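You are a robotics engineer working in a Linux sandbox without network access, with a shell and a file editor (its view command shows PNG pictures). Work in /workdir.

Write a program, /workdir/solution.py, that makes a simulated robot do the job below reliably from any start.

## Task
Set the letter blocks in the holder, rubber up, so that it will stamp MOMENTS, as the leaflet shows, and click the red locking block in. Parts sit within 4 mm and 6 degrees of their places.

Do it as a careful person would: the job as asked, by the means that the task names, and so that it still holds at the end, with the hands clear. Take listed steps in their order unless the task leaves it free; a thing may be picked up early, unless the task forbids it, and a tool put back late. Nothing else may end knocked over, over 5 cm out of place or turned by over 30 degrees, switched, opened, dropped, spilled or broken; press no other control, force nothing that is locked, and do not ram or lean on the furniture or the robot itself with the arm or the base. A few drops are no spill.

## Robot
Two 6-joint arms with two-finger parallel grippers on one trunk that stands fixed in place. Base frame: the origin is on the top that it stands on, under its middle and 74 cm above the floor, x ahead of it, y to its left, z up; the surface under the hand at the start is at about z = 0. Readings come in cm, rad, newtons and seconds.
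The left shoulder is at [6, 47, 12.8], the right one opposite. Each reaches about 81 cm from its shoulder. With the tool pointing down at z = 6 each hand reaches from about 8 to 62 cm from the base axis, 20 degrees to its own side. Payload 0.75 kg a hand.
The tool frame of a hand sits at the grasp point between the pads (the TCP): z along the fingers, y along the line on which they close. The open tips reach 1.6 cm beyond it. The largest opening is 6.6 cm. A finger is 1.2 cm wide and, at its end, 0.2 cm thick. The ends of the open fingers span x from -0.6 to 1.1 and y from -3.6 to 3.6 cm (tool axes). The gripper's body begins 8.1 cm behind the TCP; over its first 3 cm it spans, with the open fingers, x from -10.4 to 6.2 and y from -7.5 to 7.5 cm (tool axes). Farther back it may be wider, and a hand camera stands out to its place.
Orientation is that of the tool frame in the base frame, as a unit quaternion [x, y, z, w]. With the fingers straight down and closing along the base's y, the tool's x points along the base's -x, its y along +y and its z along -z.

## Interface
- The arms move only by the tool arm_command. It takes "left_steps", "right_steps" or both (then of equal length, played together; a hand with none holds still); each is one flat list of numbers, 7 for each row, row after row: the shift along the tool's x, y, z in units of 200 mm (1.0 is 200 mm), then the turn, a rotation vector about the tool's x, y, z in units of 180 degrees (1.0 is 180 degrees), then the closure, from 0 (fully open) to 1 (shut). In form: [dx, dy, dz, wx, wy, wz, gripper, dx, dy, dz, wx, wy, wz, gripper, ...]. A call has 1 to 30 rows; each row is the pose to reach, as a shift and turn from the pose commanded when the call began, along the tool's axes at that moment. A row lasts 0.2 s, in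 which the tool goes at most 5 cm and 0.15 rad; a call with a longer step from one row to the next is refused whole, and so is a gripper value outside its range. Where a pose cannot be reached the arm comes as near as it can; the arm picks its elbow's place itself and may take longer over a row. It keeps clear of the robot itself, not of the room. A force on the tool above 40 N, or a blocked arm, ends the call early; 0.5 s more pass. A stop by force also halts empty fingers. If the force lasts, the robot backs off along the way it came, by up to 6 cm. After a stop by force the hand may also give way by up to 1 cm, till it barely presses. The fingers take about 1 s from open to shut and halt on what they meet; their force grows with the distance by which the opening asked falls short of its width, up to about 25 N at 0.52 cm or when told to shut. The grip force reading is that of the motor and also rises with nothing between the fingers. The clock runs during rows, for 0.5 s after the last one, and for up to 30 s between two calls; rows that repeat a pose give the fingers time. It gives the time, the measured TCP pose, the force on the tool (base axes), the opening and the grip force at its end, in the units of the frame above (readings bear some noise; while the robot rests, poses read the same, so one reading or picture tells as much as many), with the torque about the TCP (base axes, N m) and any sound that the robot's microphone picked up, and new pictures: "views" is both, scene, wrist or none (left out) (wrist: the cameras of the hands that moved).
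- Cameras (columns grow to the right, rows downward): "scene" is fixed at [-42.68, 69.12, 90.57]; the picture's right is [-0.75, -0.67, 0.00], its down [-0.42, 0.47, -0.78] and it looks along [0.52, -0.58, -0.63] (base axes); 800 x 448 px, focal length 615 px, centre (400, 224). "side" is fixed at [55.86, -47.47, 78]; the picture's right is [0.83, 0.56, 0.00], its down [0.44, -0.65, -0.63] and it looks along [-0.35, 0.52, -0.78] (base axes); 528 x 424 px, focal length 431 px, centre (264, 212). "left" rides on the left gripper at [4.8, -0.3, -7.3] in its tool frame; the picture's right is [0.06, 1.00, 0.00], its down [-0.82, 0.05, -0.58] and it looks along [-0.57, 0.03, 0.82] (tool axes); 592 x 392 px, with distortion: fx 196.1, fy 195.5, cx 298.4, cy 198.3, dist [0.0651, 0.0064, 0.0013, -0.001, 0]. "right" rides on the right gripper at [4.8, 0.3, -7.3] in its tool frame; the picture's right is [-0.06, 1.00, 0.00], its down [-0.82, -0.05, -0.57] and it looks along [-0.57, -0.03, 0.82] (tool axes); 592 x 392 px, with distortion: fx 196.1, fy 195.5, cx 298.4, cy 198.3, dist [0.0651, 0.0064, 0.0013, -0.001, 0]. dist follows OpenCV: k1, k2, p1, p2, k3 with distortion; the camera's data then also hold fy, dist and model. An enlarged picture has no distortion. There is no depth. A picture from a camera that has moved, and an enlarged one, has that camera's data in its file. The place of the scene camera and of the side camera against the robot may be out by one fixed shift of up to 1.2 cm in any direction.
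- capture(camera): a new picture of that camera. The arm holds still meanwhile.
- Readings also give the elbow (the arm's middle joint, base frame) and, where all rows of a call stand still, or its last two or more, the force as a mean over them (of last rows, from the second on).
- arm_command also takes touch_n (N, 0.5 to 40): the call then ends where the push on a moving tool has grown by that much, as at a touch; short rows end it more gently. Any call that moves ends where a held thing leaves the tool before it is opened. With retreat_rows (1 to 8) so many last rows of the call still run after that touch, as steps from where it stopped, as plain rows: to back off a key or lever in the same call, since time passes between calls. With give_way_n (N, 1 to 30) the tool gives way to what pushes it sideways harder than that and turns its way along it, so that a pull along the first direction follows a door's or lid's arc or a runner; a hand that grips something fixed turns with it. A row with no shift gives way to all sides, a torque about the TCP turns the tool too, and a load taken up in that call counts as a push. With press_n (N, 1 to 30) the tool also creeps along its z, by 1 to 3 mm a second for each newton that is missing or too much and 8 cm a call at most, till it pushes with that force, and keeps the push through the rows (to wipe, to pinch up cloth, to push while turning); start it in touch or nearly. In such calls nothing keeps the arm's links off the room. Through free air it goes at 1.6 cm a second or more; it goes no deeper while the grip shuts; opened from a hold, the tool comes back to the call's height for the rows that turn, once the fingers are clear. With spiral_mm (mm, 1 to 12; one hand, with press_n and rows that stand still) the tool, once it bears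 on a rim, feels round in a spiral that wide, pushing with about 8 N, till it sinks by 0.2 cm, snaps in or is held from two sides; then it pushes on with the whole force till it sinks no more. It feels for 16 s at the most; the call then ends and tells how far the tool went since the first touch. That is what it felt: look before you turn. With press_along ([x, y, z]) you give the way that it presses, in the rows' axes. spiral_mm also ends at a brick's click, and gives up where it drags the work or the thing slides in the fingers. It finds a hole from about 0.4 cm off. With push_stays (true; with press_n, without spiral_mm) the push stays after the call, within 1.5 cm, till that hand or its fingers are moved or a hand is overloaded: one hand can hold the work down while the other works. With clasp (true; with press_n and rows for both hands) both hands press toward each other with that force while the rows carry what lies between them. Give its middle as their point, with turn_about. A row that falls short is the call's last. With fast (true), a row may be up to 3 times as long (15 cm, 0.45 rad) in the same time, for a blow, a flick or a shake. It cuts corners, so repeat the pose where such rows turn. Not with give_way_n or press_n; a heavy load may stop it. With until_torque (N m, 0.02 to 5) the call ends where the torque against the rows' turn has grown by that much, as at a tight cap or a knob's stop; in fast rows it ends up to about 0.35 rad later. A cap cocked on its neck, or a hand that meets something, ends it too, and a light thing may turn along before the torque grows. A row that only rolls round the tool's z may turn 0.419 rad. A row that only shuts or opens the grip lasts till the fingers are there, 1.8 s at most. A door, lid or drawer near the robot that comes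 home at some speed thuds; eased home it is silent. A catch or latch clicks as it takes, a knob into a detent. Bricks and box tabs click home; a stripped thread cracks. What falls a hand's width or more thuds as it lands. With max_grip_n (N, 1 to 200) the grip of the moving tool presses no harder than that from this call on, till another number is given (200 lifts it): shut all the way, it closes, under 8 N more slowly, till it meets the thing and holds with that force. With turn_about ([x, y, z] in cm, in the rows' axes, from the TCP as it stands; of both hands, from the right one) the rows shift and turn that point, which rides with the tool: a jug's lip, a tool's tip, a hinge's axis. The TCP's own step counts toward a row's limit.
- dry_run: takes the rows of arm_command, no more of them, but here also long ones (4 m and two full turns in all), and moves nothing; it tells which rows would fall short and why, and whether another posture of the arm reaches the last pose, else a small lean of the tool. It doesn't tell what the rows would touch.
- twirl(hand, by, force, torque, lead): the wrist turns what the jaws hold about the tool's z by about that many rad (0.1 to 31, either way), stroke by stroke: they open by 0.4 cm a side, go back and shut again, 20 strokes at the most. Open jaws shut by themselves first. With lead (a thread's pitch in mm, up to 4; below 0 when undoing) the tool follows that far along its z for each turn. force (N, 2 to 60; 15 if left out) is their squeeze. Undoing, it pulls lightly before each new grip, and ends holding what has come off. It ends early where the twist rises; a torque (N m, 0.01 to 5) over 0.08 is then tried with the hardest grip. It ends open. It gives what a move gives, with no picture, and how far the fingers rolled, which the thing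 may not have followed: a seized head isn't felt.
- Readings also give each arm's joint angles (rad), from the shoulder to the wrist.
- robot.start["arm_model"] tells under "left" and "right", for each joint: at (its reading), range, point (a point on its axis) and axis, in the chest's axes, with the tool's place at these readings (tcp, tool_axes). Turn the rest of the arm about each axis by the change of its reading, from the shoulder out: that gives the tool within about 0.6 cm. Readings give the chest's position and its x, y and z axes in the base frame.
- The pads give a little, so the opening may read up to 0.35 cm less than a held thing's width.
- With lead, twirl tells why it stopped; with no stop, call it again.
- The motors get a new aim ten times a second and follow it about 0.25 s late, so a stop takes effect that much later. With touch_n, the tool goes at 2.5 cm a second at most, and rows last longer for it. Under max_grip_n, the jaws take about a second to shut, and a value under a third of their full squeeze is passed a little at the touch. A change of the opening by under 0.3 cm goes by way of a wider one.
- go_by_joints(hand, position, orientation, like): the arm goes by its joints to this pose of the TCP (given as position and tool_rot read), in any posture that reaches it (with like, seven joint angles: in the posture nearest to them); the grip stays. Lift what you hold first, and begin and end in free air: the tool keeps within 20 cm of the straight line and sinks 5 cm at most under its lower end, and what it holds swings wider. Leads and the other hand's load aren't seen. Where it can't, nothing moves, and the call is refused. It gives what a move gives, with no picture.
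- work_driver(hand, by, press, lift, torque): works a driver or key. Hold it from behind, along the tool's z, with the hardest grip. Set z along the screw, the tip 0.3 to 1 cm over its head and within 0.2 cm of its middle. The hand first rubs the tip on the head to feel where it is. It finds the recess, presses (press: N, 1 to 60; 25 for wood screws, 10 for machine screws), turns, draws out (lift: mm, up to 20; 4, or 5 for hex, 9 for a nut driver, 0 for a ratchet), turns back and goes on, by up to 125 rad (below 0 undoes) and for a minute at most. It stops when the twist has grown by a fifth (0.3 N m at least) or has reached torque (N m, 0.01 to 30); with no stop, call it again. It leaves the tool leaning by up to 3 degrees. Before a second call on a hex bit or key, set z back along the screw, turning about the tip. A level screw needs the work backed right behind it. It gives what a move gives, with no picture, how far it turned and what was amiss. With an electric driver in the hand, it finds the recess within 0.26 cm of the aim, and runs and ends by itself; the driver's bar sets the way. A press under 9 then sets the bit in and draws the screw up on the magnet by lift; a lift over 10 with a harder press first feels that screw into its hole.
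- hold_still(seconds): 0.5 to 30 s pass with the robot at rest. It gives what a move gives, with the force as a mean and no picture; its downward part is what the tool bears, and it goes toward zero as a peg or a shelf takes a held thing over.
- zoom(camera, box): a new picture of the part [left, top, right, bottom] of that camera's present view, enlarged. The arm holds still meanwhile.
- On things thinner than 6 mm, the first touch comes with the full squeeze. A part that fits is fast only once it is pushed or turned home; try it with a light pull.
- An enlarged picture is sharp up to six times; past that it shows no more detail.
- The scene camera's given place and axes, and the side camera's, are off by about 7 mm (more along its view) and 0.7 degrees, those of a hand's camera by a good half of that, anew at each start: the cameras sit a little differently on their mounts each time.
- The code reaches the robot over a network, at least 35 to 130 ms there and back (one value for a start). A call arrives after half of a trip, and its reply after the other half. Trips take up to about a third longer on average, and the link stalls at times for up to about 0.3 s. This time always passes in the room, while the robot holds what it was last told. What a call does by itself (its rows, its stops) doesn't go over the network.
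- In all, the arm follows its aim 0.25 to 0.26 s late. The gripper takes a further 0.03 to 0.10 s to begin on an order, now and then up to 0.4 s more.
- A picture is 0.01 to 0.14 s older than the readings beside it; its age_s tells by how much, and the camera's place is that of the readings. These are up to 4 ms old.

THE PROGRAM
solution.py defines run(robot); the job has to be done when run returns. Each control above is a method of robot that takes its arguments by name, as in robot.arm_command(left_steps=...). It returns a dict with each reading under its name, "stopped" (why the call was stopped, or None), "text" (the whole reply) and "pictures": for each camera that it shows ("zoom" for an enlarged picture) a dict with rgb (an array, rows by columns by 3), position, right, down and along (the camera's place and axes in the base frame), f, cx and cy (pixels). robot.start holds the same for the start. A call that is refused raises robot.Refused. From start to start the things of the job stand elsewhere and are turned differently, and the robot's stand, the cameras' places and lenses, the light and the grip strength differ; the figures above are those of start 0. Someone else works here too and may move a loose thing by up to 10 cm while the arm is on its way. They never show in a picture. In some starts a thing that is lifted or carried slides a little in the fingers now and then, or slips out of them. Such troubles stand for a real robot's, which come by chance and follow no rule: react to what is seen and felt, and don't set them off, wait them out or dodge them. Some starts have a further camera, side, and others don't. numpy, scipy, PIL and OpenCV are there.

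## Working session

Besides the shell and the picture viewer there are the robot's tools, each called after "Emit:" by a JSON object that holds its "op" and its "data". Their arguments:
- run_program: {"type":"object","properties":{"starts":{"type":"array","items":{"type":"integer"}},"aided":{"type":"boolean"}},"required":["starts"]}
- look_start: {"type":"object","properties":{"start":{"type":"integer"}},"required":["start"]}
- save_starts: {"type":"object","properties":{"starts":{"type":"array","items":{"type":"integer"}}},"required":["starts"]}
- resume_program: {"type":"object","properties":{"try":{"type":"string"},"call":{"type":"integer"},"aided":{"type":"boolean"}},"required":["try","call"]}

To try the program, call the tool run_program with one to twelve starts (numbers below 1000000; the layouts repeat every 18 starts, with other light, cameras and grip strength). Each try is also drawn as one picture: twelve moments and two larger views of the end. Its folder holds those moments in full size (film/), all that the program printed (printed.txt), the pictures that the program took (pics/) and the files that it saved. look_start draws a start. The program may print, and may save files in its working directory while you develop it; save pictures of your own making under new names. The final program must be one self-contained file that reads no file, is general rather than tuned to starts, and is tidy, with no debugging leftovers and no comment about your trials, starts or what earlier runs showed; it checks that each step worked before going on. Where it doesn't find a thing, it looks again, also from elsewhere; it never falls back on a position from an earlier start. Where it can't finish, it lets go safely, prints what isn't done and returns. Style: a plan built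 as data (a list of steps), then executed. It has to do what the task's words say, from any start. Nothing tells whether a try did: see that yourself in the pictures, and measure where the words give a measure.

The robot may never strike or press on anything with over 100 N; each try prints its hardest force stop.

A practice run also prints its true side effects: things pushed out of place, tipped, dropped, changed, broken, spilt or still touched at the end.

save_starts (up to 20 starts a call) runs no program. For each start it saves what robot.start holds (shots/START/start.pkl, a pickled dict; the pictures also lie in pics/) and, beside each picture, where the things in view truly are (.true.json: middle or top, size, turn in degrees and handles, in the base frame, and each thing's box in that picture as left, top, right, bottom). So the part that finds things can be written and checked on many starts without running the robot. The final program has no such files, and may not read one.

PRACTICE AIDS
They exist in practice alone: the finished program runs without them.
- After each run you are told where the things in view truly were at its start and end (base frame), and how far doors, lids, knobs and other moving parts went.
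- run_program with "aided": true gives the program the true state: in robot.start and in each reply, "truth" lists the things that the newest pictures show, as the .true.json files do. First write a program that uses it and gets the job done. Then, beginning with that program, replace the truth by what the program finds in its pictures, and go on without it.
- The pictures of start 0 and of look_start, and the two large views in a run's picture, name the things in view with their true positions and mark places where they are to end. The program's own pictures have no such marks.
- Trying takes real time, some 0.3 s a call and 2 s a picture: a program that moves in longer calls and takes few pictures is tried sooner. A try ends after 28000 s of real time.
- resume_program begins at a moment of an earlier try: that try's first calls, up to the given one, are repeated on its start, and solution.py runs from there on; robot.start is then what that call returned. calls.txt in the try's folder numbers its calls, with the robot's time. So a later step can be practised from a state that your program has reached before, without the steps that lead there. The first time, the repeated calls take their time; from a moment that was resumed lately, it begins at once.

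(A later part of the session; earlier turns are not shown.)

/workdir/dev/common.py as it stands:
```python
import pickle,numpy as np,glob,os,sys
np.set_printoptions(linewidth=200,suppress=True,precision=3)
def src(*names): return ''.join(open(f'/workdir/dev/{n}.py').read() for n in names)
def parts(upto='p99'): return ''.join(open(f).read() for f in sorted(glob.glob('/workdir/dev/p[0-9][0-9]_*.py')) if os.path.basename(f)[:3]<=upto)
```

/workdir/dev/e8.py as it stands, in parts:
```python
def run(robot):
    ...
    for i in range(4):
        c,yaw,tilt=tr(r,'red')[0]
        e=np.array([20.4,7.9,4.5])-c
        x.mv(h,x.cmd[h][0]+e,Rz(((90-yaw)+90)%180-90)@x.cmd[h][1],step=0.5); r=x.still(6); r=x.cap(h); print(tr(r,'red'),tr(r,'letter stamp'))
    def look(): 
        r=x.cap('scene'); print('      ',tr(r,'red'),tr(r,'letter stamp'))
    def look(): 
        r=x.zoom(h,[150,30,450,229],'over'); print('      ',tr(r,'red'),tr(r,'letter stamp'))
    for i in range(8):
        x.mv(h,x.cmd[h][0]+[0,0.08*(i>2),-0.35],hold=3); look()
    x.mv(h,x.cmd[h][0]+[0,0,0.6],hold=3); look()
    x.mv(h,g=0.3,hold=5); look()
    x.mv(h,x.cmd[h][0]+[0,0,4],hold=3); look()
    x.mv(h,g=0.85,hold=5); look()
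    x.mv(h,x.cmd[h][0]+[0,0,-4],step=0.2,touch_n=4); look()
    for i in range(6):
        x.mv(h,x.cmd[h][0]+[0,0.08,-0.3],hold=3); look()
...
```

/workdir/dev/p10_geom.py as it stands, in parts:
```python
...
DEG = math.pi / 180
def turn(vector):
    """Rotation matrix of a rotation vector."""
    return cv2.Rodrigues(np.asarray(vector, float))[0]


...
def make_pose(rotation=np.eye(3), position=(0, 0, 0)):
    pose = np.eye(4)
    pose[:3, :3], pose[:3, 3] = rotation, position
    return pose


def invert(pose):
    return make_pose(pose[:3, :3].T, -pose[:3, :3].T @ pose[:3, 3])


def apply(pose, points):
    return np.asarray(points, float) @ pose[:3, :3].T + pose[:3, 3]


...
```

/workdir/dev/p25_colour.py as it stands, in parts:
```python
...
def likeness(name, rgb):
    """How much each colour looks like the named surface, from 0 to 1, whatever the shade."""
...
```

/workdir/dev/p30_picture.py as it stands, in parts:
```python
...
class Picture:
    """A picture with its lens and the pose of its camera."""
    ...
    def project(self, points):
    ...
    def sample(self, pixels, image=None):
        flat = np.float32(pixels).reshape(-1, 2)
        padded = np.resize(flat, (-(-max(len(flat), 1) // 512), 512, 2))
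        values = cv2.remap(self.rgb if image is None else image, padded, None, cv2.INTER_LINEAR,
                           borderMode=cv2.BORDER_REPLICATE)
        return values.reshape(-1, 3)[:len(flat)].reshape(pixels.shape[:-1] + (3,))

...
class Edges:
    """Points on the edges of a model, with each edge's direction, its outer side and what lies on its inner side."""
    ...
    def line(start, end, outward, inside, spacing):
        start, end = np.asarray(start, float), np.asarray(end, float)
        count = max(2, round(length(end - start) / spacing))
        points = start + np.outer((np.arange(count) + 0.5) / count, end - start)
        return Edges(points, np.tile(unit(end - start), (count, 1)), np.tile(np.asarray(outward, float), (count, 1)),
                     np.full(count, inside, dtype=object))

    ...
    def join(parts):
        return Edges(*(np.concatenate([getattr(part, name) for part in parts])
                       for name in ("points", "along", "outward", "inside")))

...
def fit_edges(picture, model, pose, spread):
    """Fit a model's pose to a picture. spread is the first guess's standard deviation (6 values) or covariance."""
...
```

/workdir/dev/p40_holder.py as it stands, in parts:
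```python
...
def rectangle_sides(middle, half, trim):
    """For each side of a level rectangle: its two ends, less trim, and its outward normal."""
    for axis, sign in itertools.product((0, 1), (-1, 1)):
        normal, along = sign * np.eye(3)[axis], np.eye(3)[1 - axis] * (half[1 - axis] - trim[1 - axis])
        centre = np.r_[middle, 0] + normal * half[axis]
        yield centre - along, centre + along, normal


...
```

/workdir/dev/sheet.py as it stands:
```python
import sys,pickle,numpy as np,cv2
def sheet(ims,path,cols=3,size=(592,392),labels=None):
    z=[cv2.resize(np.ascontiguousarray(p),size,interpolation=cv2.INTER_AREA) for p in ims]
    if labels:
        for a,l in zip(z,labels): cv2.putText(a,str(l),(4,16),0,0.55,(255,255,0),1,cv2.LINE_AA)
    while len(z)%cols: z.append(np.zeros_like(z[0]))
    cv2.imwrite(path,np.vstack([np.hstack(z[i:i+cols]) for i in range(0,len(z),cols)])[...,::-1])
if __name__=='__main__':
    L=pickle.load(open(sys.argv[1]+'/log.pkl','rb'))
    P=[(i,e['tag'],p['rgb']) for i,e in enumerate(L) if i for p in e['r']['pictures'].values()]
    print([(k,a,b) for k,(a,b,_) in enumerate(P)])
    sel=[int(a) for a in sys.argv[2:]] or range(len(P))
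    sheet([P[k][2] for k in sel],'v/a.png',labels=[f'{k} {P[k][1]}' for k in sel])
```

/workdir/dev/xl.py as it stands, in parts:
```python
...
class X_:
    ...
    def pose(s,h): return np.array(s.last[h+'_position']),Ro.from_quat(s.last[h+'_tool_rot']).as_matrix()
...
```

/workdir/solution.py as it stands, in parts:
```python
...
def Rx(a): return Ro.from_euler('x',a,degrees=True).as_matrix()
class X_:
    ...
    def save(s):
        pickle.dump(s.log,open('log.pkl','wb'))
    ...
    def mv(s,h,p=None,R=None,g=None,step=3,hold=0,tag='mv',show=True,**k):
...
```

```bash
cd /workdir; tail -n +9 runs/011_start9/printed.txt | cut -c1-200
```

```text
mv left t 30.1 cmd [21.3  7.7  6.9] err [-0.31  0.37 -0.41] rot [0.78 0.4  0.1 ] F [-0.1, 1.1, 0.8] gap 2.94 28.3 stop None
[([20.5, 7.8, 4.5], -90.0, 2)] [([20.5, -1.0, 1.8], -90.0, 0)]
mv left t 37.5 cmd [21.2  7.8  6.9] err [-0.17  0.25 -0.45] rot [0.78 0.4  0.1 ] F [0.4, -1.7, 1.0] gap 2.94 28.7 stop None
[([20.5, 7.9, 4.4], -89.0, 2)] [([20.5, -1.0, 1.8], -90.0, 0)]
mv left t 44.9 cmd [21.1  7.8  7. ] err [-0.08  0.28 -0.63] rot [0.87 0.5  0.29] F [-0.2, -0.3, 1.1] gap 2.94 28.1 stop None
[([20.4, 7.9, 4.4], -90.0, 2)] [([20.5, -1.0, 1.8], -90.0, 0)]
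mv left t 53.0 cmd [21.1   7.8   6.65] err [-0.05  0.14 -0.32] rot [0.38 0.35 0.28] F [0.2, -0.7, 1.1] gap 2.94 28.0 stop None
       [([20.5, 7.7, 4.4], -90.0, 2)] [([20.5, -1.0, 1.8], -90.0, 0)]
mv left t 54.4 cmd [21.1  7.8  6.3] err [-0.04  0.12 -0.2 ] rot [0.3  0.27 0.28] F [0.1, -0.3, 1.0] gap 2.94 27.8 stop None
       [([20.5, 7.7, 4.1], -90.0, 2)] [([20.5, -1.0, 1.8], -90.0, 0)]
mv left t 55.9 cmd [21.1   7.8   5.95] err [-0.01  0.04 -0.19] rot [0.3  0.27 0.28] F [0.6, -0.6, 1.8] gap 2.94 27.4 stop None
       [([20.6, 7.6, 3.8], -90.0, 2)] [([20.5, -1.0, 1.8], -90.0, 0)]
mv left t 57.4 cmd [21.1   7.88  5.6 ] err [-0.09  0.09 -0.27] rot [0.3  0.27 0.12] F [0.4, -0.8, 1.9] gap 2.94 28.2 stop None
       [([20.5, 7.8, 3.4], -90.0, 2)] [([20.5, -1.0, 1.8], -90.0, 0)]
mv left t 58.8 cmd [21.1   7.96  5.25] err [-0.11  0.14 -0.23] rot [0.22 0.35 0.12] F [-0.1, -1.3, 4.1] gap 2.94 28.0 stop None
       [([20.5, 7.9, 3.1], -90.0, 2)] [([20.5, -1.0, 1.8], -90.0, 0)]
mv left t 60.3 cmd [21.1   8.04  4.9 ] err [-0.07 -0.02  0.09] rot [0.05 0.19 0.11] F [-0.7, 0.2, 11.1] gap 2.94 28.3 stop None
       [([20.5, 7.8, 3.0], -90.0, 2)] [([20.5, -1.0, 1.7], -90.0, 0)]
mv left t 61.7 cmd [21.1   8.12  4.55] err [-0.08 -0.16  0.41] rot [-0.51 -0.05  0.11] F [-0.7, -0.4, 15.7] gap 2.94 28.5 stop None
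       [([20.6, 7.7, 3.0], -90.0, 2)] [([20.5, -1.0, 1.7], -90.0, 0)]
mv left t 63.2 cmd [21.1  8.2  4.2] err [-0.07 -0.28  0.77] rot [-0.76 -0.12 -0.14] F [-1.5, 1.0, 19.0] gap 2.94 27.9 stop None
       [([20.6, 7.7, 3.0], -89.0, 2)] [([20.5, -1.0, 1.7], -90.0, 0)]
mv left t 64.7 cmd [21.1  8.2  4.8] err [-0.09 -0.21  0.17] rot [-0.59  0.05 -0.22] F [-0.8, 0.2, 9.8] gap 2.94 27.5 stop None
       [([20.6, 7.7, 3.0], -89.0, 2)] [([20.5, -1.0, 1.7], -90.0, 0)]
mv left t 66.9 cmd [21.1  8.2  4.8] err [-0.09  0.02 -0.27] rot [ 0.21  0.04 -0.29] F [0.0, -1.4, 3.2] gap 4.61 0.0 stop None
       [([20.6, 7.8, 3.1], -90.0, 0)] [([20.5, -1.0, 1.8], -90.0, 0)]
mv left t 68.6 cmd [21.1  8.2  8.8] err [-0.21  0.46 -1.45] rot [ 2.25  0.75 -0.27] F [0.5, -0.4, -1.7] gap 4.61 0.1 stop None
       [([20.6, 7.8, 3.1], -90.0, 0)] [([20.5, -1.0, 1.8], -90.0, 0)]
mv left t 70.8 cmd [21.1  8.2  8.8] err [-0.16  0.43 -1.38] rot [ 2.25  0.75 -0.27] F [-0.7, 0.1, -2.3] gap 1.03 0.0 stop None
       [([20.6, 7.8, 3.1], -90.0, 0)] [([20.5, -1.0, 1.8], -90.0, 0)]
mv left t 75.0 cmd [21.1  8.2  4.8] err [0.   0.1  0.94] rot [ 0.46  0.28 -0.21] F [-0.3, -0.2, 0.2] gap 1.03 0.0 stop stopped in row 17 (left hand): the force on the tool changed by as much as was as
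    >> ["stopped in row 17 (left hand): the force on the tool changed by as much as was asked; the commanded pose now lies on the row's line, as far along as the tool got"]
       [([20.6, 7.8, 3.1], -90.0, 2)] [([20.5, -1.0, 1.8], -90.0, 0)]
mv left t 76.5 cmd [21.1   8.38  5.44] err [ 0.02 -0.04  0.29] rot [ 0.16 -0.   -0.  ] F [-0.3, -0.1, 2.1] gap 1.03 0.0 stop None
       [([20.6, 7.8, 3.1], -90.0, 3)] [([20.5, -1.0, 1.8], -90.0, 0)]
mv left t 77.9 cmd [21.1   8.46  5.14] err [ 0.01 -0.11  0.53] rot [ 0.08 -0.08 -0.  ] F [0.5, -2.7, 9.3] gap 1.01 0.0 stop None
       [([20.6, 7.8, 3.1], -90.0, 3)] [([20.5, -1.0, 1.7], -90.0, 0)]
mv left t 79.4 cmd [21.1   8.54  4.84] err [ 0.   -0.17  0.82] rot [-0.25 -0.24 -0.01] F [0.4, -1.8, 10.7] gap 1.01 0.0 stop None
       [([20.6, 7.8, 3.1], -90.0, 4)] [([20.5, -1.0, 1.7], -90.0, 0)]
mv left t 80.8 cmd [21.1   8.62  4.54] err [ 0.   -0.25  1.11] rot [-0.65 -0.32 -0.01] F [0.5, -1.5, 14.8] gap 1.0 0.1 stop None
       [([20.6, 7.8, 3.1], -90.0, 5)] [([20.5, -1.0, 1.7], -90.0, 0)]
mv left t 82.3 cmd [21.1   8.7   4.24] err [-0.01 -0.3   1.38] rot [-0.98 -0.48 -0.02] F [-0.1, -0.4, 17.1] gap 1.0 0.0 stop None
       [([20.6, 7.7, 3.1], -90.0, 7)] [([20.5, -1.0, 1.7], -90.0, 0)]
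mv left t 83.8 cmd [21.1   8.78  3.94] err [ 0.01 -0.35  1.65] rot [-1.22 -0.55 -0.02] F [-0.2, 3.4, 21.8] gap 0.97 0.0 stop None
       [([20.6, 7.7, 3.1], -90.0, 13)] [([20.5, -1.1, 1.7], -90.0, 0)]
mv left t 86.2 cmd [21.1   8.28  7.94] err [-0.01  0.67 -0.86] rot [1.71 0.38 0.25] F [0.1, 0.2, -1.8] gap 1.03 0.0 stop None
       [([20.6, 8.1, 3.2], -90.0, 37)] [([20.5, -1.1, 1.8], -90.0, 0)]
```

```bash
cd /workdir; python - <<'E'
s=open('dev/e8.py').read().replace("Rx(4)","Rx(3)")
s=s[:s.index("    for i in range(8):")]+'''    for i in range(5):
        x.mv(h,x.cmd[h][0]+[0,0.03,-0.35],hold=3); look()
    for i in range(3):
        x.mv(h,x.cmd[h][0]+[0,0.12,0],hold=3); look()
    for i in range(6):
        x.mv(h,x.cmd[h][0]+[0,0.16,-0.3],hold=3); look()
    r=x.mv(h,x.cmd[h][0]+[0,-1,2.5],step=0.5); look()
    r=x.mv(h,x.cmd[h][0]+[0,0,1],step=0.5); look()
    r=x.mv(h,x.cmd[h][0]+[0,0,1],step=0.5); look()
    x.save()
'''
open('dev/e9.py','w').write(s)
E
cd dev; python -c "
from common import *
open('../solution.py','w').write(src('p00_head','p10_geom','p20_kin','xl','e9'))"
```

```text
(no output)
```

Emit:
{"op": "run_program", "data": {"starts": [9], "aided": true}}

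```text
start 9: the program ran to its end; ended at 76 s after 57 calls; force stops 0; side effects: set lock is still touched; picture: runs/012_start9/film.png
truly, at the start (base frame, cm): pink letter block middle [24.6, -36.7, 1.4], turned -96.0 degrees; yellow letter block middle [14.5, 29.4, 2.0], turned 8.0 degrees; pink letter block middle [26.8, 9.1, 2.0], turned 59.0 degrees; green letter block middle [39.7, -13.4, 1.8], turned 136.0 degrees; blue letter block middle [16.2, 37.5, 1.4], turned 140.0 degrees; orange letter block middle [36.0, -23.4, 2.0], turned 164.0 degrees; white letter block middle [28.6, 17.7, 2.0], turned 113.0 degrees; red locking block middle [17.7, 20.2, 1.9], turned -49.0 degrees; purple letter block middle [31.0, 2.5, 2.0], turned -95.0 degrees; letter stamp holder middle [20.5, -1.0, 1.8], turned -90.0 degrees; blue project board middle [25.0, -1.0, 0.7], turned -90.0 degrees; grey letter block middle [25.0, -21.0, 2.0], turned -78.0 degrees; title stamp leaflet middle [53.1, -4.8, 13.3], turned -89.0 degrees
truly, at the end (base frame, cm): pink letter block middle [24.6, -36.7, 1.4], turned -96.0 degrees; yellow letter block middle [14.3, 29.8, 2.0], turned 8.0 degrees; pink letter block middle [26.7, 9.5, 2.0], turned 59.0 degrees; green letter block middle [39.6, -13.3, 1.8], turned 133.0 degrees; blue letter block middle [16.2, 37.5, 1.4], turned 140.0 degrees; orange letter block middle [35.9, -23.1, 2.0], turned 163.0 degrees; white letter block middle [28.5, 18.1, 2.0], turned 113.0 degrees; red locking block middle [20.2, 8.9, 4.4], turned -89.0 degrees; letter stamp holder middle [20.2, -0.2, 2.6], turned -89.0 degrees; blue project board middle [24.9, -0.6, 0.7], turned -90.0 degrees; purple letter block middle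 [30.9, 2.9, 2.0], turned -95.0 degrees; grey letter block middle [24.9, -20.6, 2.0], turned -78.0 degrees; title stamp leaflet middle [53.1, -4.8, 13.3], turned -89.0 degrees; pink twine spool middle [57.5, -55.0, 2.5], turned 90.0 degrees
None
       [([20.6, 7.8, 3.1], -90.0, 2)] [([20.5, -1.0, 1.8], -90.0, 0)]
mv left t 60.3 cmd [21.1   8.17  5.15] err [-0.08 -0.12 -0.19] rot [0.32 0.24 0.01] F [0.5, -3.3, 9.0] gap 2.91 27.5 stop None
       [([20.6, 7.8, 3.1], -90.0, 2)] [([20.5, -1.0, 1.8], -90.0, 0)]
mv left t 61.8 cmd [21.1   8.29  5.15] err [-0.09 -0.21 -0.19] rot [ 0.32  0.25 -0.07] F [1.3, -3.6, 7.6] gap 2.91 28.1 stop None
       [([20.6, 7.8, 3.1], -90.0, 2)] [([20.5, -1.0, 1.8], -90.0, 0)]
mv left t 63.3 cmd [21.1   8.41  5.15] err [-0.08 -0.21 -0.2 ] rot [ 0.08  0.17 -0.16] F [1.5, -4.9, 7.5] gap 2.91 28.1 stop None
       [([20.5, 7.9, 3.1], -89.0, 2)] [([20.5, -1.0, 1.8], -90.0, 0)]
mv left t 64.7 cmd [21.1   8.57  4.85] err [-0.12 -0.32  0.1 ] rot [-0.25  0.   -0.16] F [1.6, -3.7, 10.8] gap 2.91 28.2 stop None
       [([20.6, 8.0, 3.1], -89.0, 3)] [([20.5, -1.0, 1.7], -90.0, 0)]
mv left t 66.2 cmd [21.1   8.73  4.55] err [-0.09 -0.24  0.41] rot [-0.08 -0.16 -0.17] F [-2.2, 0.3, 15.9] gap 2.91 27.8 stop None
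    >> ['heard: snap']
       [([20.6, 8.2, 3.1], -89.0, 2)] [([20.5, -1.0, 1.7], -90.0, 0)]
mv left t 67.7 cmd [21.1   8.89  4.25] err [-0.09 -0.42  0.71] rot [-0.49 -0.24 -0.17] F [-1.1, 1.9, 17.9] gap 2.9 28.4 stop None
       [([20.6, 8.2, 3.1], -89.0, 2)] [([20.5, -1.0, 1.7], -90.0, 0)]
mv left t 69.1 cmd [21.1   9.05  3.95] err [-0.11 -0.58  1.  ] rot [-1.14 -0.4  -0.33] F [-0.8, -2.3, 19.6] gap 2.9 27.6 stop None
       [([20.6, 8.2, 3.1], -89.0, 2)] [([20.5, -1.0, 1.7], -90.0, 0)]
mv left t 70.6 cmd [21.1   9.21  3.65] err [-0.14 -0.76  1.24] rot [-1.54 -0.47 -0.66] F [-1.6, -0.7, 23.5] gap 2.9 27.8 stop None
       [([20.6, 8.2, 3.1], -89.0, 2)] [([20.5, -1.1, 1.7], -90.0, 0)]
mv left t 72.0 cmd [21.1   9.37  3.35] err [-0.12 -0.93  1.37] rot [-1.78 -0.54 -0.99] F [-1.5, -0.7, 25.3] gap 2.91 27.7 stop None
       [([20.6, 8.2, 3.0], -89.0, 2)] [([20.6, -1.1, 1.7], -90.0, 0)]
mv left t 73.9 cmd [21.1   8.37  5.85] err [-0.13  0.3  -0.72] rot [ 0.81  0.26 -0.64] F [-0.6, 1.0, -4.7] gap 2.91 28.2 stop None
       [([20.5, 8.5, 3.5], -89.0, 3)] [([20.4, -0.7, 2.1], -90.0, 3)]
mv left t 74.9 cmd [21.1   8.37  6.85] err [-0.17  0.44 -1.37] rot [ 1.7   0.66 -0.39] F [1.0, -2.5, -6.4] gap 2.91 27.9 stop None
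       [([20.4, 8.6, 3.8], -89.0, 3)] [([20.3, -0.5, 2.3], -90.0, 3)]
mv left t 76.0 cmd [21.1   8.37  7.85] err [-0.28  0.67 -1.78] rot [2.35 0.8  0.26] F [0.7, 0.6, -4.5] gap 2.92 27.4 stop None
       [([20.2, 8.9, 4.4], -89.0, 5)] [([20.2, -0.2, 2.6], -89.0, 5)]
```

```bash
cd /workdir; tail -n +15 runs/012_start9/printed.txt | cut -c1-200 | head -24
```

```text
mv left t 53.0 cmd [21.1   7.93  6.55] err [-0.08  0.15 -0.4 ] rot [0.48 0.4  0.01] F [0.8, -1.6, 0.7] gap 2.91 28.1 stop None
       [([20.5, 7.8, 4.3], -90.0, 2)] [([20.5, -1.0, 1.8], -90.0, 0)]
mv left t 54.5 cmd [21.1   7.96  6.2 ] err [ 0.01  0.06 -0.13] rot [0.4  0.16 0.  ] F [1.5, -0.2, 1.2] gap 2.91 28.3 stop None
       [([20.6, 7.8, 4.1], -90.0, 2)] [([20.5, -1.0, 1.8], -90.0, 0)]
mv left t 56.0 cmd [21.1   7.99  5.85] err [-0.04  0.08 -0.16] rot [0.48 0.24 0.01] F [-0.9, -0.8, 0.6] gap 2.91 27.8 stop None
       [([20.6, 7.8, 3.8], -90.0, 2)] [([20.5, -1.0, 1.8], -90.0, 0)]
mv left t 57.4 cmd [21.1   8.02  5.5 ] err [-0.06  0.03 -0.23] rot [0.4  0.16 0.  ] F [0.8, -1.1, 1.9] gap 2.91 28.2 stop None
       [([20.6, 7.8, 3.4], -90.0, 2)] [([20.5, -1.0, 1.8], -90.0, 0)]
mv left t 58.9 cmd [21.1   8.05  5.15] err [-0.08  0.01 -0.16] rot [0.4  0.16 0.  ] F [-0.2, -1.2, 3.6] gap 2.91 28.4 stop None
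       [([20.6, 7.8, 3.1], -90.0, 2)] [([20.5, -1.0, 1.8], -90.0, 0)]
mv left t 60.3 cmd [21.1   8.17  5.15] err [-0.08 -0.12 -0.19] rot [0.32 0.24 0.01] F [0.5, -3.3, 9.0] gap 2.91 27.5 stop None
       [([20.6, 7.8, 3.1], -90.0, 2)] [([20.5, -1.0, 1.8], -90.0, 0)]
mv left t 61.8 cmd [21.1   8.29  5.15] err [-0.09 -0.21 -0.19] rot [ 0.32  0.25 -0.07] F [1.3, -3.6, 7.6] gap 2.91 28.1 stop None
       [([20.6, 7.8, 3.1], -90.0, 2)] [([20.5, -1.0, 1.8], -90.0, 0)]
mv left t 63.3 cmd [21.1   8.41  5.15] err [-0.08 -0.21 -0.2 ] rot [ 0.08  0.17 -0.16] F [1.5, -4.9, 7.5] gap 2.91 28.1 stop None
       [([20.5, 7.9, 3.1], -89.0, 2)] [([20.5, -1.0, 1.8], -90.0, 0)]
mv left t 64.7 cmd [21.1   8.57  4.85] err [-0.12 -0.32  0.1 ] rot [-0.25  0.   -0.16] F [1.6, -3.7, 10.8] gap 2.91 28.2 stop None
       [([20.6, 8.0, 3.1], -89.0, 3)] [([20.5, -1.0, 1.7], -90.0, 0)]
mv left t 66.2 cmd [21.1   8.73  4.55] err [-0.09 -0.24  0.41] rot [-0.08 -0.16 -0.17] F [-2.2, 0.3, 15.9] gap 2.91 27.8 stop None
    >> ['heard: snap']
       [([20.6, 8.2, 3.1], -89.0, 2)] [([20.5, -1.0, 1.7], -90.0, 0)]
mv left t 67.7 cmd [21.1   8.89  4.25] err [-0.09 -0.42  0.71] rot [-0.49 -0.24 -0.17] F [-1.1, 1.9, 17.9] gap 2.9 28.4 stop None
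       [([20.6, 8.2, 3.1], -89.0, 2)] [([20.5, -1.0, 1.7], -90.0, 0)]
mv left t 69.1 cmd [21.1   9.05  3.95] err [-0.11 -0.58  1.  ] rot [-1.14 -0.4  -0.33] F [-0.8, -2.3, 19.6] gap 2.9 27.6 stop None
```

```bash
cd /workdir
cat dev/e1.py; python dev/sheet.py runs/003_start0; python -c "
from PIL import ImageFont; f=ImageFont.load_default(100); print(f.getname())"
```

```text
def run(robot):
    x=X(robot)
    T={}
    for t in robot.start['truth']: T.setdefault(t['name'].split()[0],[]).append(t)
    print(robot.start['truth'][0])
    x.mv('left',[30,40,25],D)
    r=robot.dry_run(right_steps=x.rows('right',[48,20,3],D,0,step=30)); print(r)
    r=robot.dry_run(right_steps=x.rows('right',[5,-3,5],D,0,step=5)); print(r)
    def lookat(h,pt,dist,Rt,half,tag):
        cam=np.array([4.8,0.3 if h=='right' else -0.3,-7.3]); ray=np.array([0,0,1.])
        p=np.array(pt)-Rt@(cam+ray*dist)
        x.mv(h,p,Rt,hold=5,tag=tag)
        r=x.cap(h,tag); print(r.keys())
        c=r['pictures'][h]; v=np.array(pt)-c['position']
        u=c['cx']+c['f']*(v@c['right'])/(v@c['along']); w=c['cy']+c['f']*(v@c['down'])/(v@c['along'])
        print(u,w)
        x.zoom(h,[u-half*1.5,max(0,w-half),u+half*1.5,max(0,w-half)+2*half],tag)
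    for n in ['pink','yellow','orange','green','grey','blue','red']:
        t=T[n][0]; c=np.array(t['centre'])+[0,0,1.4]
        Rt=D if n!='blue' else Rz(90)@D
        lookat('right',c,15,Rt,50,n)
    x.mv('right',[30,-30,20],D)
    for n in ['purple','white']:
        t=T[n][0]; c=np.array(t['centre'])+[0,0,1.4]
        lookat('left',c,15,D,50,n)
    x.save()
[(0, 3, 'pink'), (1, 4, 'pink'), (2, 6, 'yellow'), (3, 7, 'yellow'), (4, 9, 'orange'), (5, 10, 'orange'), (6, 12, 'green'), (7, 13, 'green'), (8, 15, 'grey'), (9, 16, 'grey'), (10, 18, 'blue'), (11, 19, 'blue'), (12, 21, 'red'), (13, 22, 'red'), (14, 25, 'purple'), (15, 26, 'purple'), (16, 28, 'white'), (17, 29, 'white')]
('Aileron', 'Regular')
```

View /workdir/v/a.png

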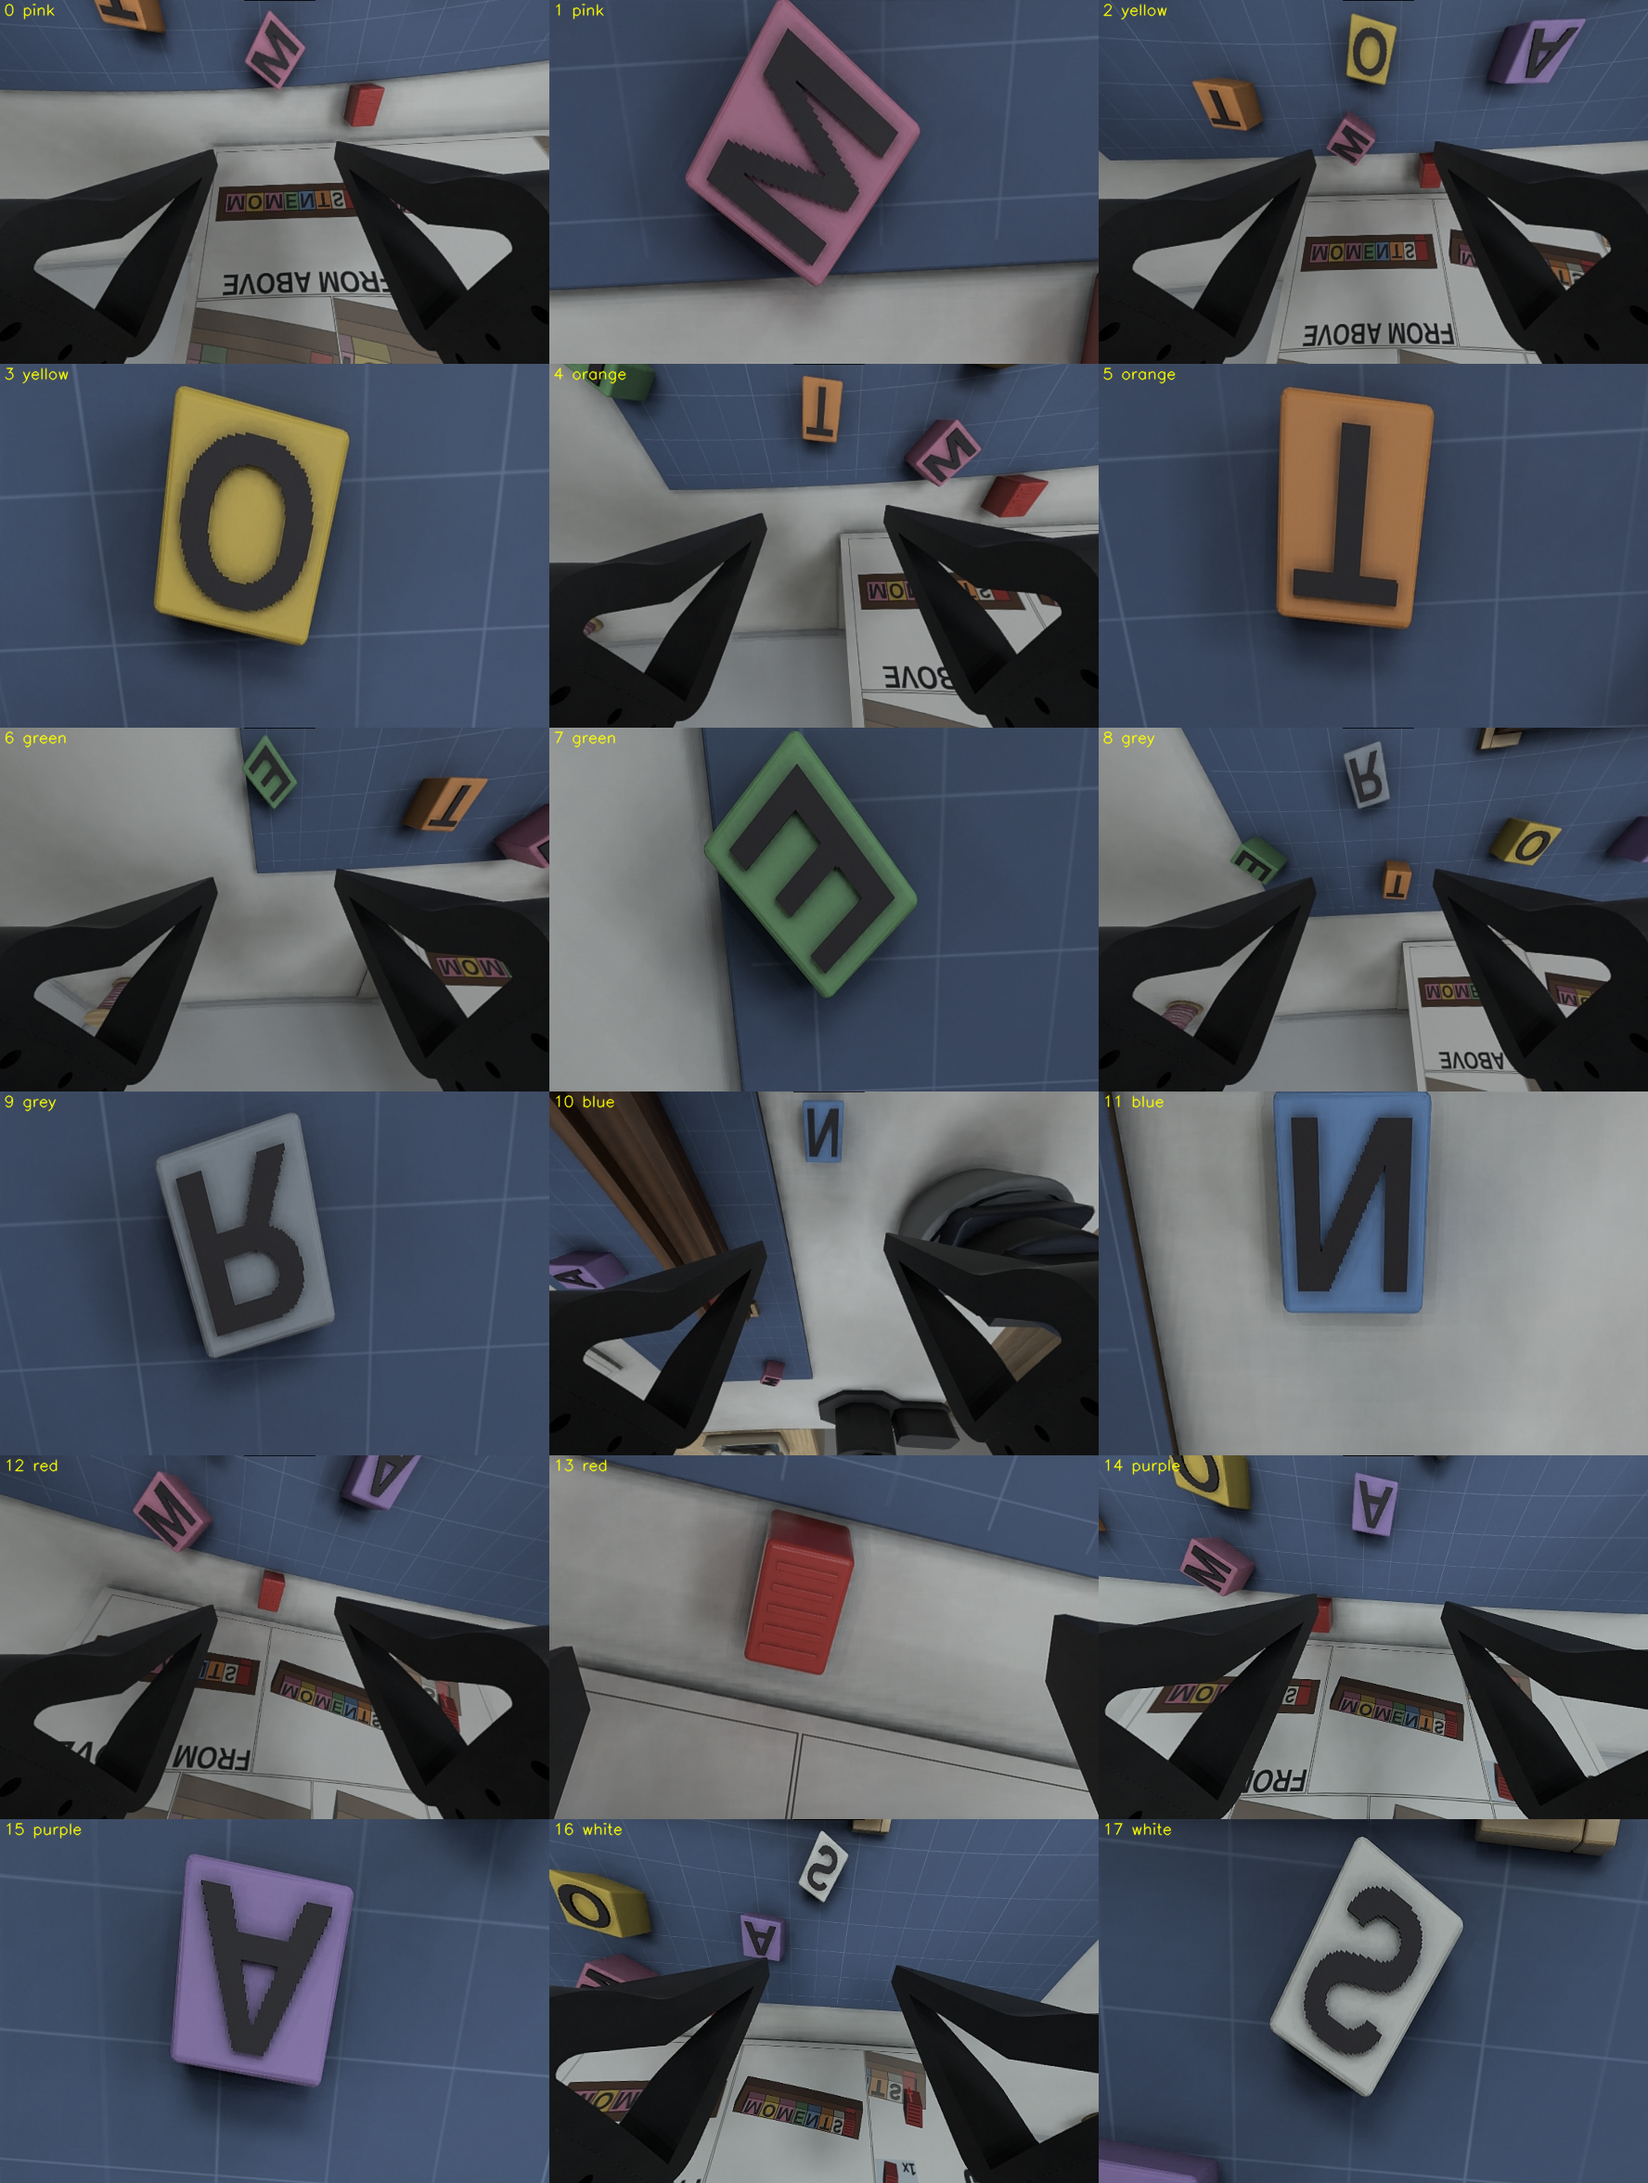

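```bash
cd /workdir/dev; cat > t_glyph.py <<'E'
from common import *
exec(parts('p49'))
from scipy.optimize import least_squares
L=pickle.load(open('/workdir/runs/003_start0/log.pkl','rb'))
T={}
for t in L[0]['r']['truth']: T.setdefault(t['name'].split()[0],t)
names=dict(pink='M',yellow='O',orange='T',green='E',grey='R',blue='N',red='red',purple='A',white='S')
out=[];masks={}
for e in L:
    p=e['r'].get('pictures',{}).get('zoom')
    if p is None: continue
    t=T[e['tag']]; n=names[e['tag']]; pic=Picture(p); w=t['size'][0]/2
    top=1.25 if n=='red' else 1.3
    B=make_pose(turn(t['yaw']*DEG*Z),[*t['centre'][:2],t['foot_top_z'][0]+top])
    rgb=pic.rgb
    if n in 'SR': m=(rgb[...,0]>rgb[...,2]*0.72)&(rgb[...,1]>70)&(rgb[...,0]<rgb[...,2]*1.1)
    else: m=likeness(n,rgb)>0.4
    k,lab,st,cen=cv2.connectedComponentsWithStats(np.uint8(m)); i=1+np.argmax(st[1:,4]); 
    c=cv2.convexHull(cv2.findNonZero(np.uint8(lab==i))); mo=cv2.moments(c); u=np.array([mo['m10'],mo['m01']])/mo['m00']
    ray=pic.pose[:3,:3]@np.r_[(u-pic.centre)/pic.focal,1]; B[:3,3]=pic.eye+ray*(B[2,3]+top-pic.eye[2])/ray[2]-top*Z
    def model(eye,scale):
        return Edges.join([Edges.line(a+(top-.1)*Z,b+(top-.1)*Z,nn,n if n not in'R' else 'any',0.05) for a,b,nn in rectangle_sides((0,0),np.array([w,1.5]),(.2,.2))])
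    f=fit_edges(pic,model,B,[.15,.15,.6,.04,.04,.08]); f=fit_edges(pic,model,f.pose,[.05,.05,.3,.03,.03,.03])
    print(n,round(f.support,2),apply(invert(f.pose),pic.eye))
    xs,ys=np.meshgrid(np.arange(-170,171)/100,np.arange(170,-171,-1)/100)
    P=np.stack([xs,ys,0*xs+top+(0.25 if n!='red' else 0)],-1)
    im=pic.sample(pic.project(apply(f.pose,P))); masks[n]=im
    im=np.uint8(im).copy()
    for v in range(20,341,50): im[v,::4]=255; im[::4,v]=255
    out.append(cv2.resize(im,None,fx=1.5,fy=1.5))
pickle.dump(masks,open('glyph.pkl','wb'))
cv2.imwrite('/workdir/v/a.png',np.vstack([np.hstack(out[i:i+3]) for i in(0,3,6)])[...,::-1])
E
python t_glyph.py
```

```text
M 0.94 [ 0.28   0.136 16.857]
O 0.95 [ 0.476  0.076 15.722]
T 0.87 [-2.668 -0.309 15.725]
E 0.95 [ 0.047 -0.473 16.232]
R 0.8 [ 0.44   0.965 16.686]
N 0.8 [-0.35   0.394 16.739]
red 0.72 [-2.246  4.178 17.396]
A 0.73 [ 0.087  1.136 16.951]
S 0.79 [-0.305 -2.11  15.862]
```

View /workdir/v/a.png

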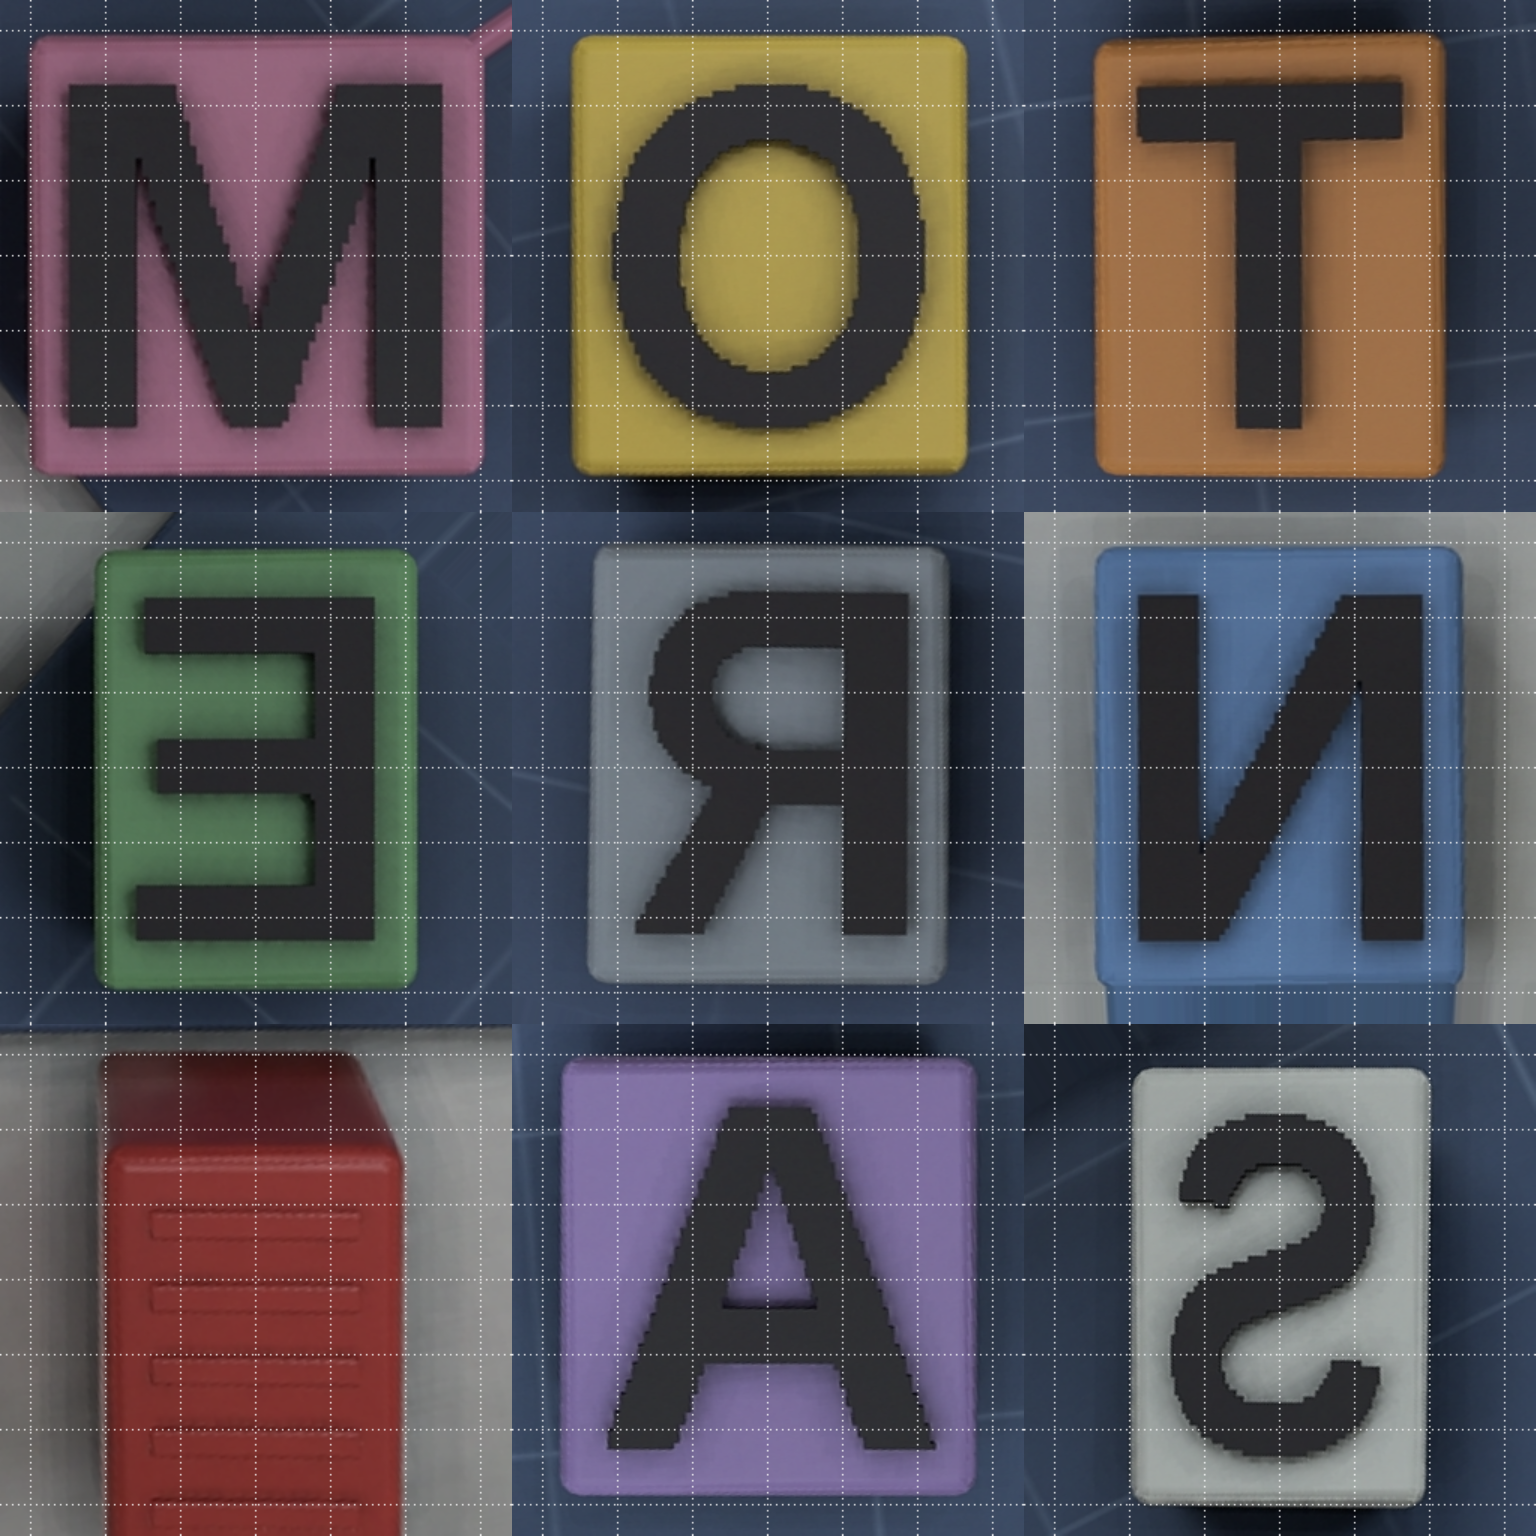

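```bash
cd /workdir/dev; cat > t_glyph2.py <<'E'
from common import *
import cv2
M=pickle.load(open('glyph.pkl','rb'))
for n,im in M.items():
    if n=='red': continue
    g=im.max(-1); body=np.percentile(g[60:280,100:240],85); dark=np.percentile(g[60:280,100:240],15)
    m=np.uint8(g<dark+0.35*(body-dark)); 
    k,lab,st,cen=cv2.connectedComponentsWithStats(m)
    i=[j for j in range(1,k) if st[j,0]>25 and st[j,1]>25 and st[j,4]>3000][0]
    m=np.uint8(lab==i); x,y,w,h,_=st[i]; print(n,'w',w,'h',h,'cx',x+w/2-170.5,'cy',y+h/2-170.5)
    m=np.uint8(cv2.GaussianBlur(np.float32(m),(0,0),1.0 if n in'MTEN' else 2)>.5)
    cs,_=cv2.findContours(m,cv2.RETR_CCOMP,cv2.CHAIN_APPROX_NONE)
    for c in cs:
        a=cv2.approxPolyDP(c,3.2 if n in'MTENA' else 2.0,True)[:,0].astype(float)
        a=np.c_[a[:,0]-(x+w/2-.5),-(a[:,1]-(y+h/2-.5))]*230/(h-1)
        print('   ',len(a),', '.join(f'{u:.0f}, {v:.0f}' for u,v in a))
E
python t_glyph2.py
```

```text
M w 253 h 229 cx -2.0 cy 0.0
    34 -123, 114, -127, 82, -127, -58, -122, -115, -79, -114, -76, 26, -63, 8, -20, -110, -15, -115, 18, -115, 28, -98, 37, -60, 46, -44, 50, -22, 55, -19, 55, -6, 73, 31, 78, 3, 79, -107, 83, -115, 126, -115, 126, 115, 56, 115, 51, 110, 23, 20, -1, -33, -6, -30, -11, -6, -16, -3, -20, 19, -29, 34, -29, 47, -38, 64, -51, 113
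    1 -77, 33
O w 210 h 233 cx 0.5 cy 2.0
    27 -19, 115, -23, 111, -33, 111, -61, 98, -88, 69, -96, 52, -100, 20, -104, 15, -104, -13, -100, -22, -100, -33, -83, -73, -49, -103, -27, -112, 26, -112, 62, -95, 77, -82, 78, -77, 89, -65, 103, -22, 104, 9, 100, 40, 81, 80, 62, 97, 37, 111, 28, 111, 23, 115
    17 -9, 74, 15, 72, 40, 59, 54, 40, 59, 23, 59, -24, 52, -44, 32, -65, 13, -74, -8, -75, -31, -65, -46, -50, -58, -17, -59, 9, -55, 32, -47, 49, -27, 68
T w 178 h 234 cx -6.5 cy -1.5
    11 84, 114, -28, 114, -87, 108, -87, 78, -82, 74, -23, 72, -20, -115, 20, -114, 21, 63, 25, 73, 85, 76
E w 164 h 229 cx -2.5 cy 1.0
    21 -71, 115, -77, 100, -76, 83, -71, 78, 26, 78, 35, 71, 37, 38, 32, 21, -62, 20, -68, 12, -68, -8, -60, -17, 28, -17, 36, -24, 37, -68, 32, -78, -77, -79, -82, -97, -78, -114, 82, -114, 81, 115
R w 183 h 230 cx 3.0 cy -3.5
    23 -51, 106, -75, 80, -82, 53, -82, 40, -75, 14, -60, -6, -41, -18, -41, -22, -91, -108, -90, -113, -46, -113, -5, -36, 4, -29, 26, -28, 44, -29, 47, -32, 47, -113, 87, -115, 90, -107, 91, 111, 80, 114, -12, 115, -27, 114
    11 -33, 67, -15, 78, 45, 77, 48, 74, 47, 15, 44, 12, 5, 9, -21, 18, -30, 27, -37, 44, -38, 55
N w 191 h 231 cx 1.0 cy 0.0
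    12 -95, 114, -94, -114, -42, -115, 34, 23, 51, 43, 54, -114, 93, -115, 93, 114, 40, 114, -46, -41, -54, -25, -57, 115
A w 32 h 211 cx 154.5 cy -16.0
    6 17, 115, -16, 112, -15, -114, 3, -110, 8, -69, 17, -59
S w 140 h 232 cx -2.5 cy 5.5
    46 -18, 115, -40, 106, -52, 95, -61, 77, -63, 58, -55, 54, -33, 52, -12, 75, 12, 77, 29, 67, 32, 58, 30, 43, 14, 29, -4, 24, -8, 20, -16, 20, -46, 7, -60, -6, -69, -32, -67, -69, -58, -88, -49, -98, -20, -112, 23, -112, 35, -107, 56, -91, 66, -71, 67, -53, 54, -48, 38, -48, 24, -72, 15, -76, -19, -76, -31, -66, -36, -48, -29, -35, -16, -25, 15, -12, 22, -12, 48, 2, 57, 15, 62, 30, 65, 60, 55, 89, 38, 107, 17, 115
```

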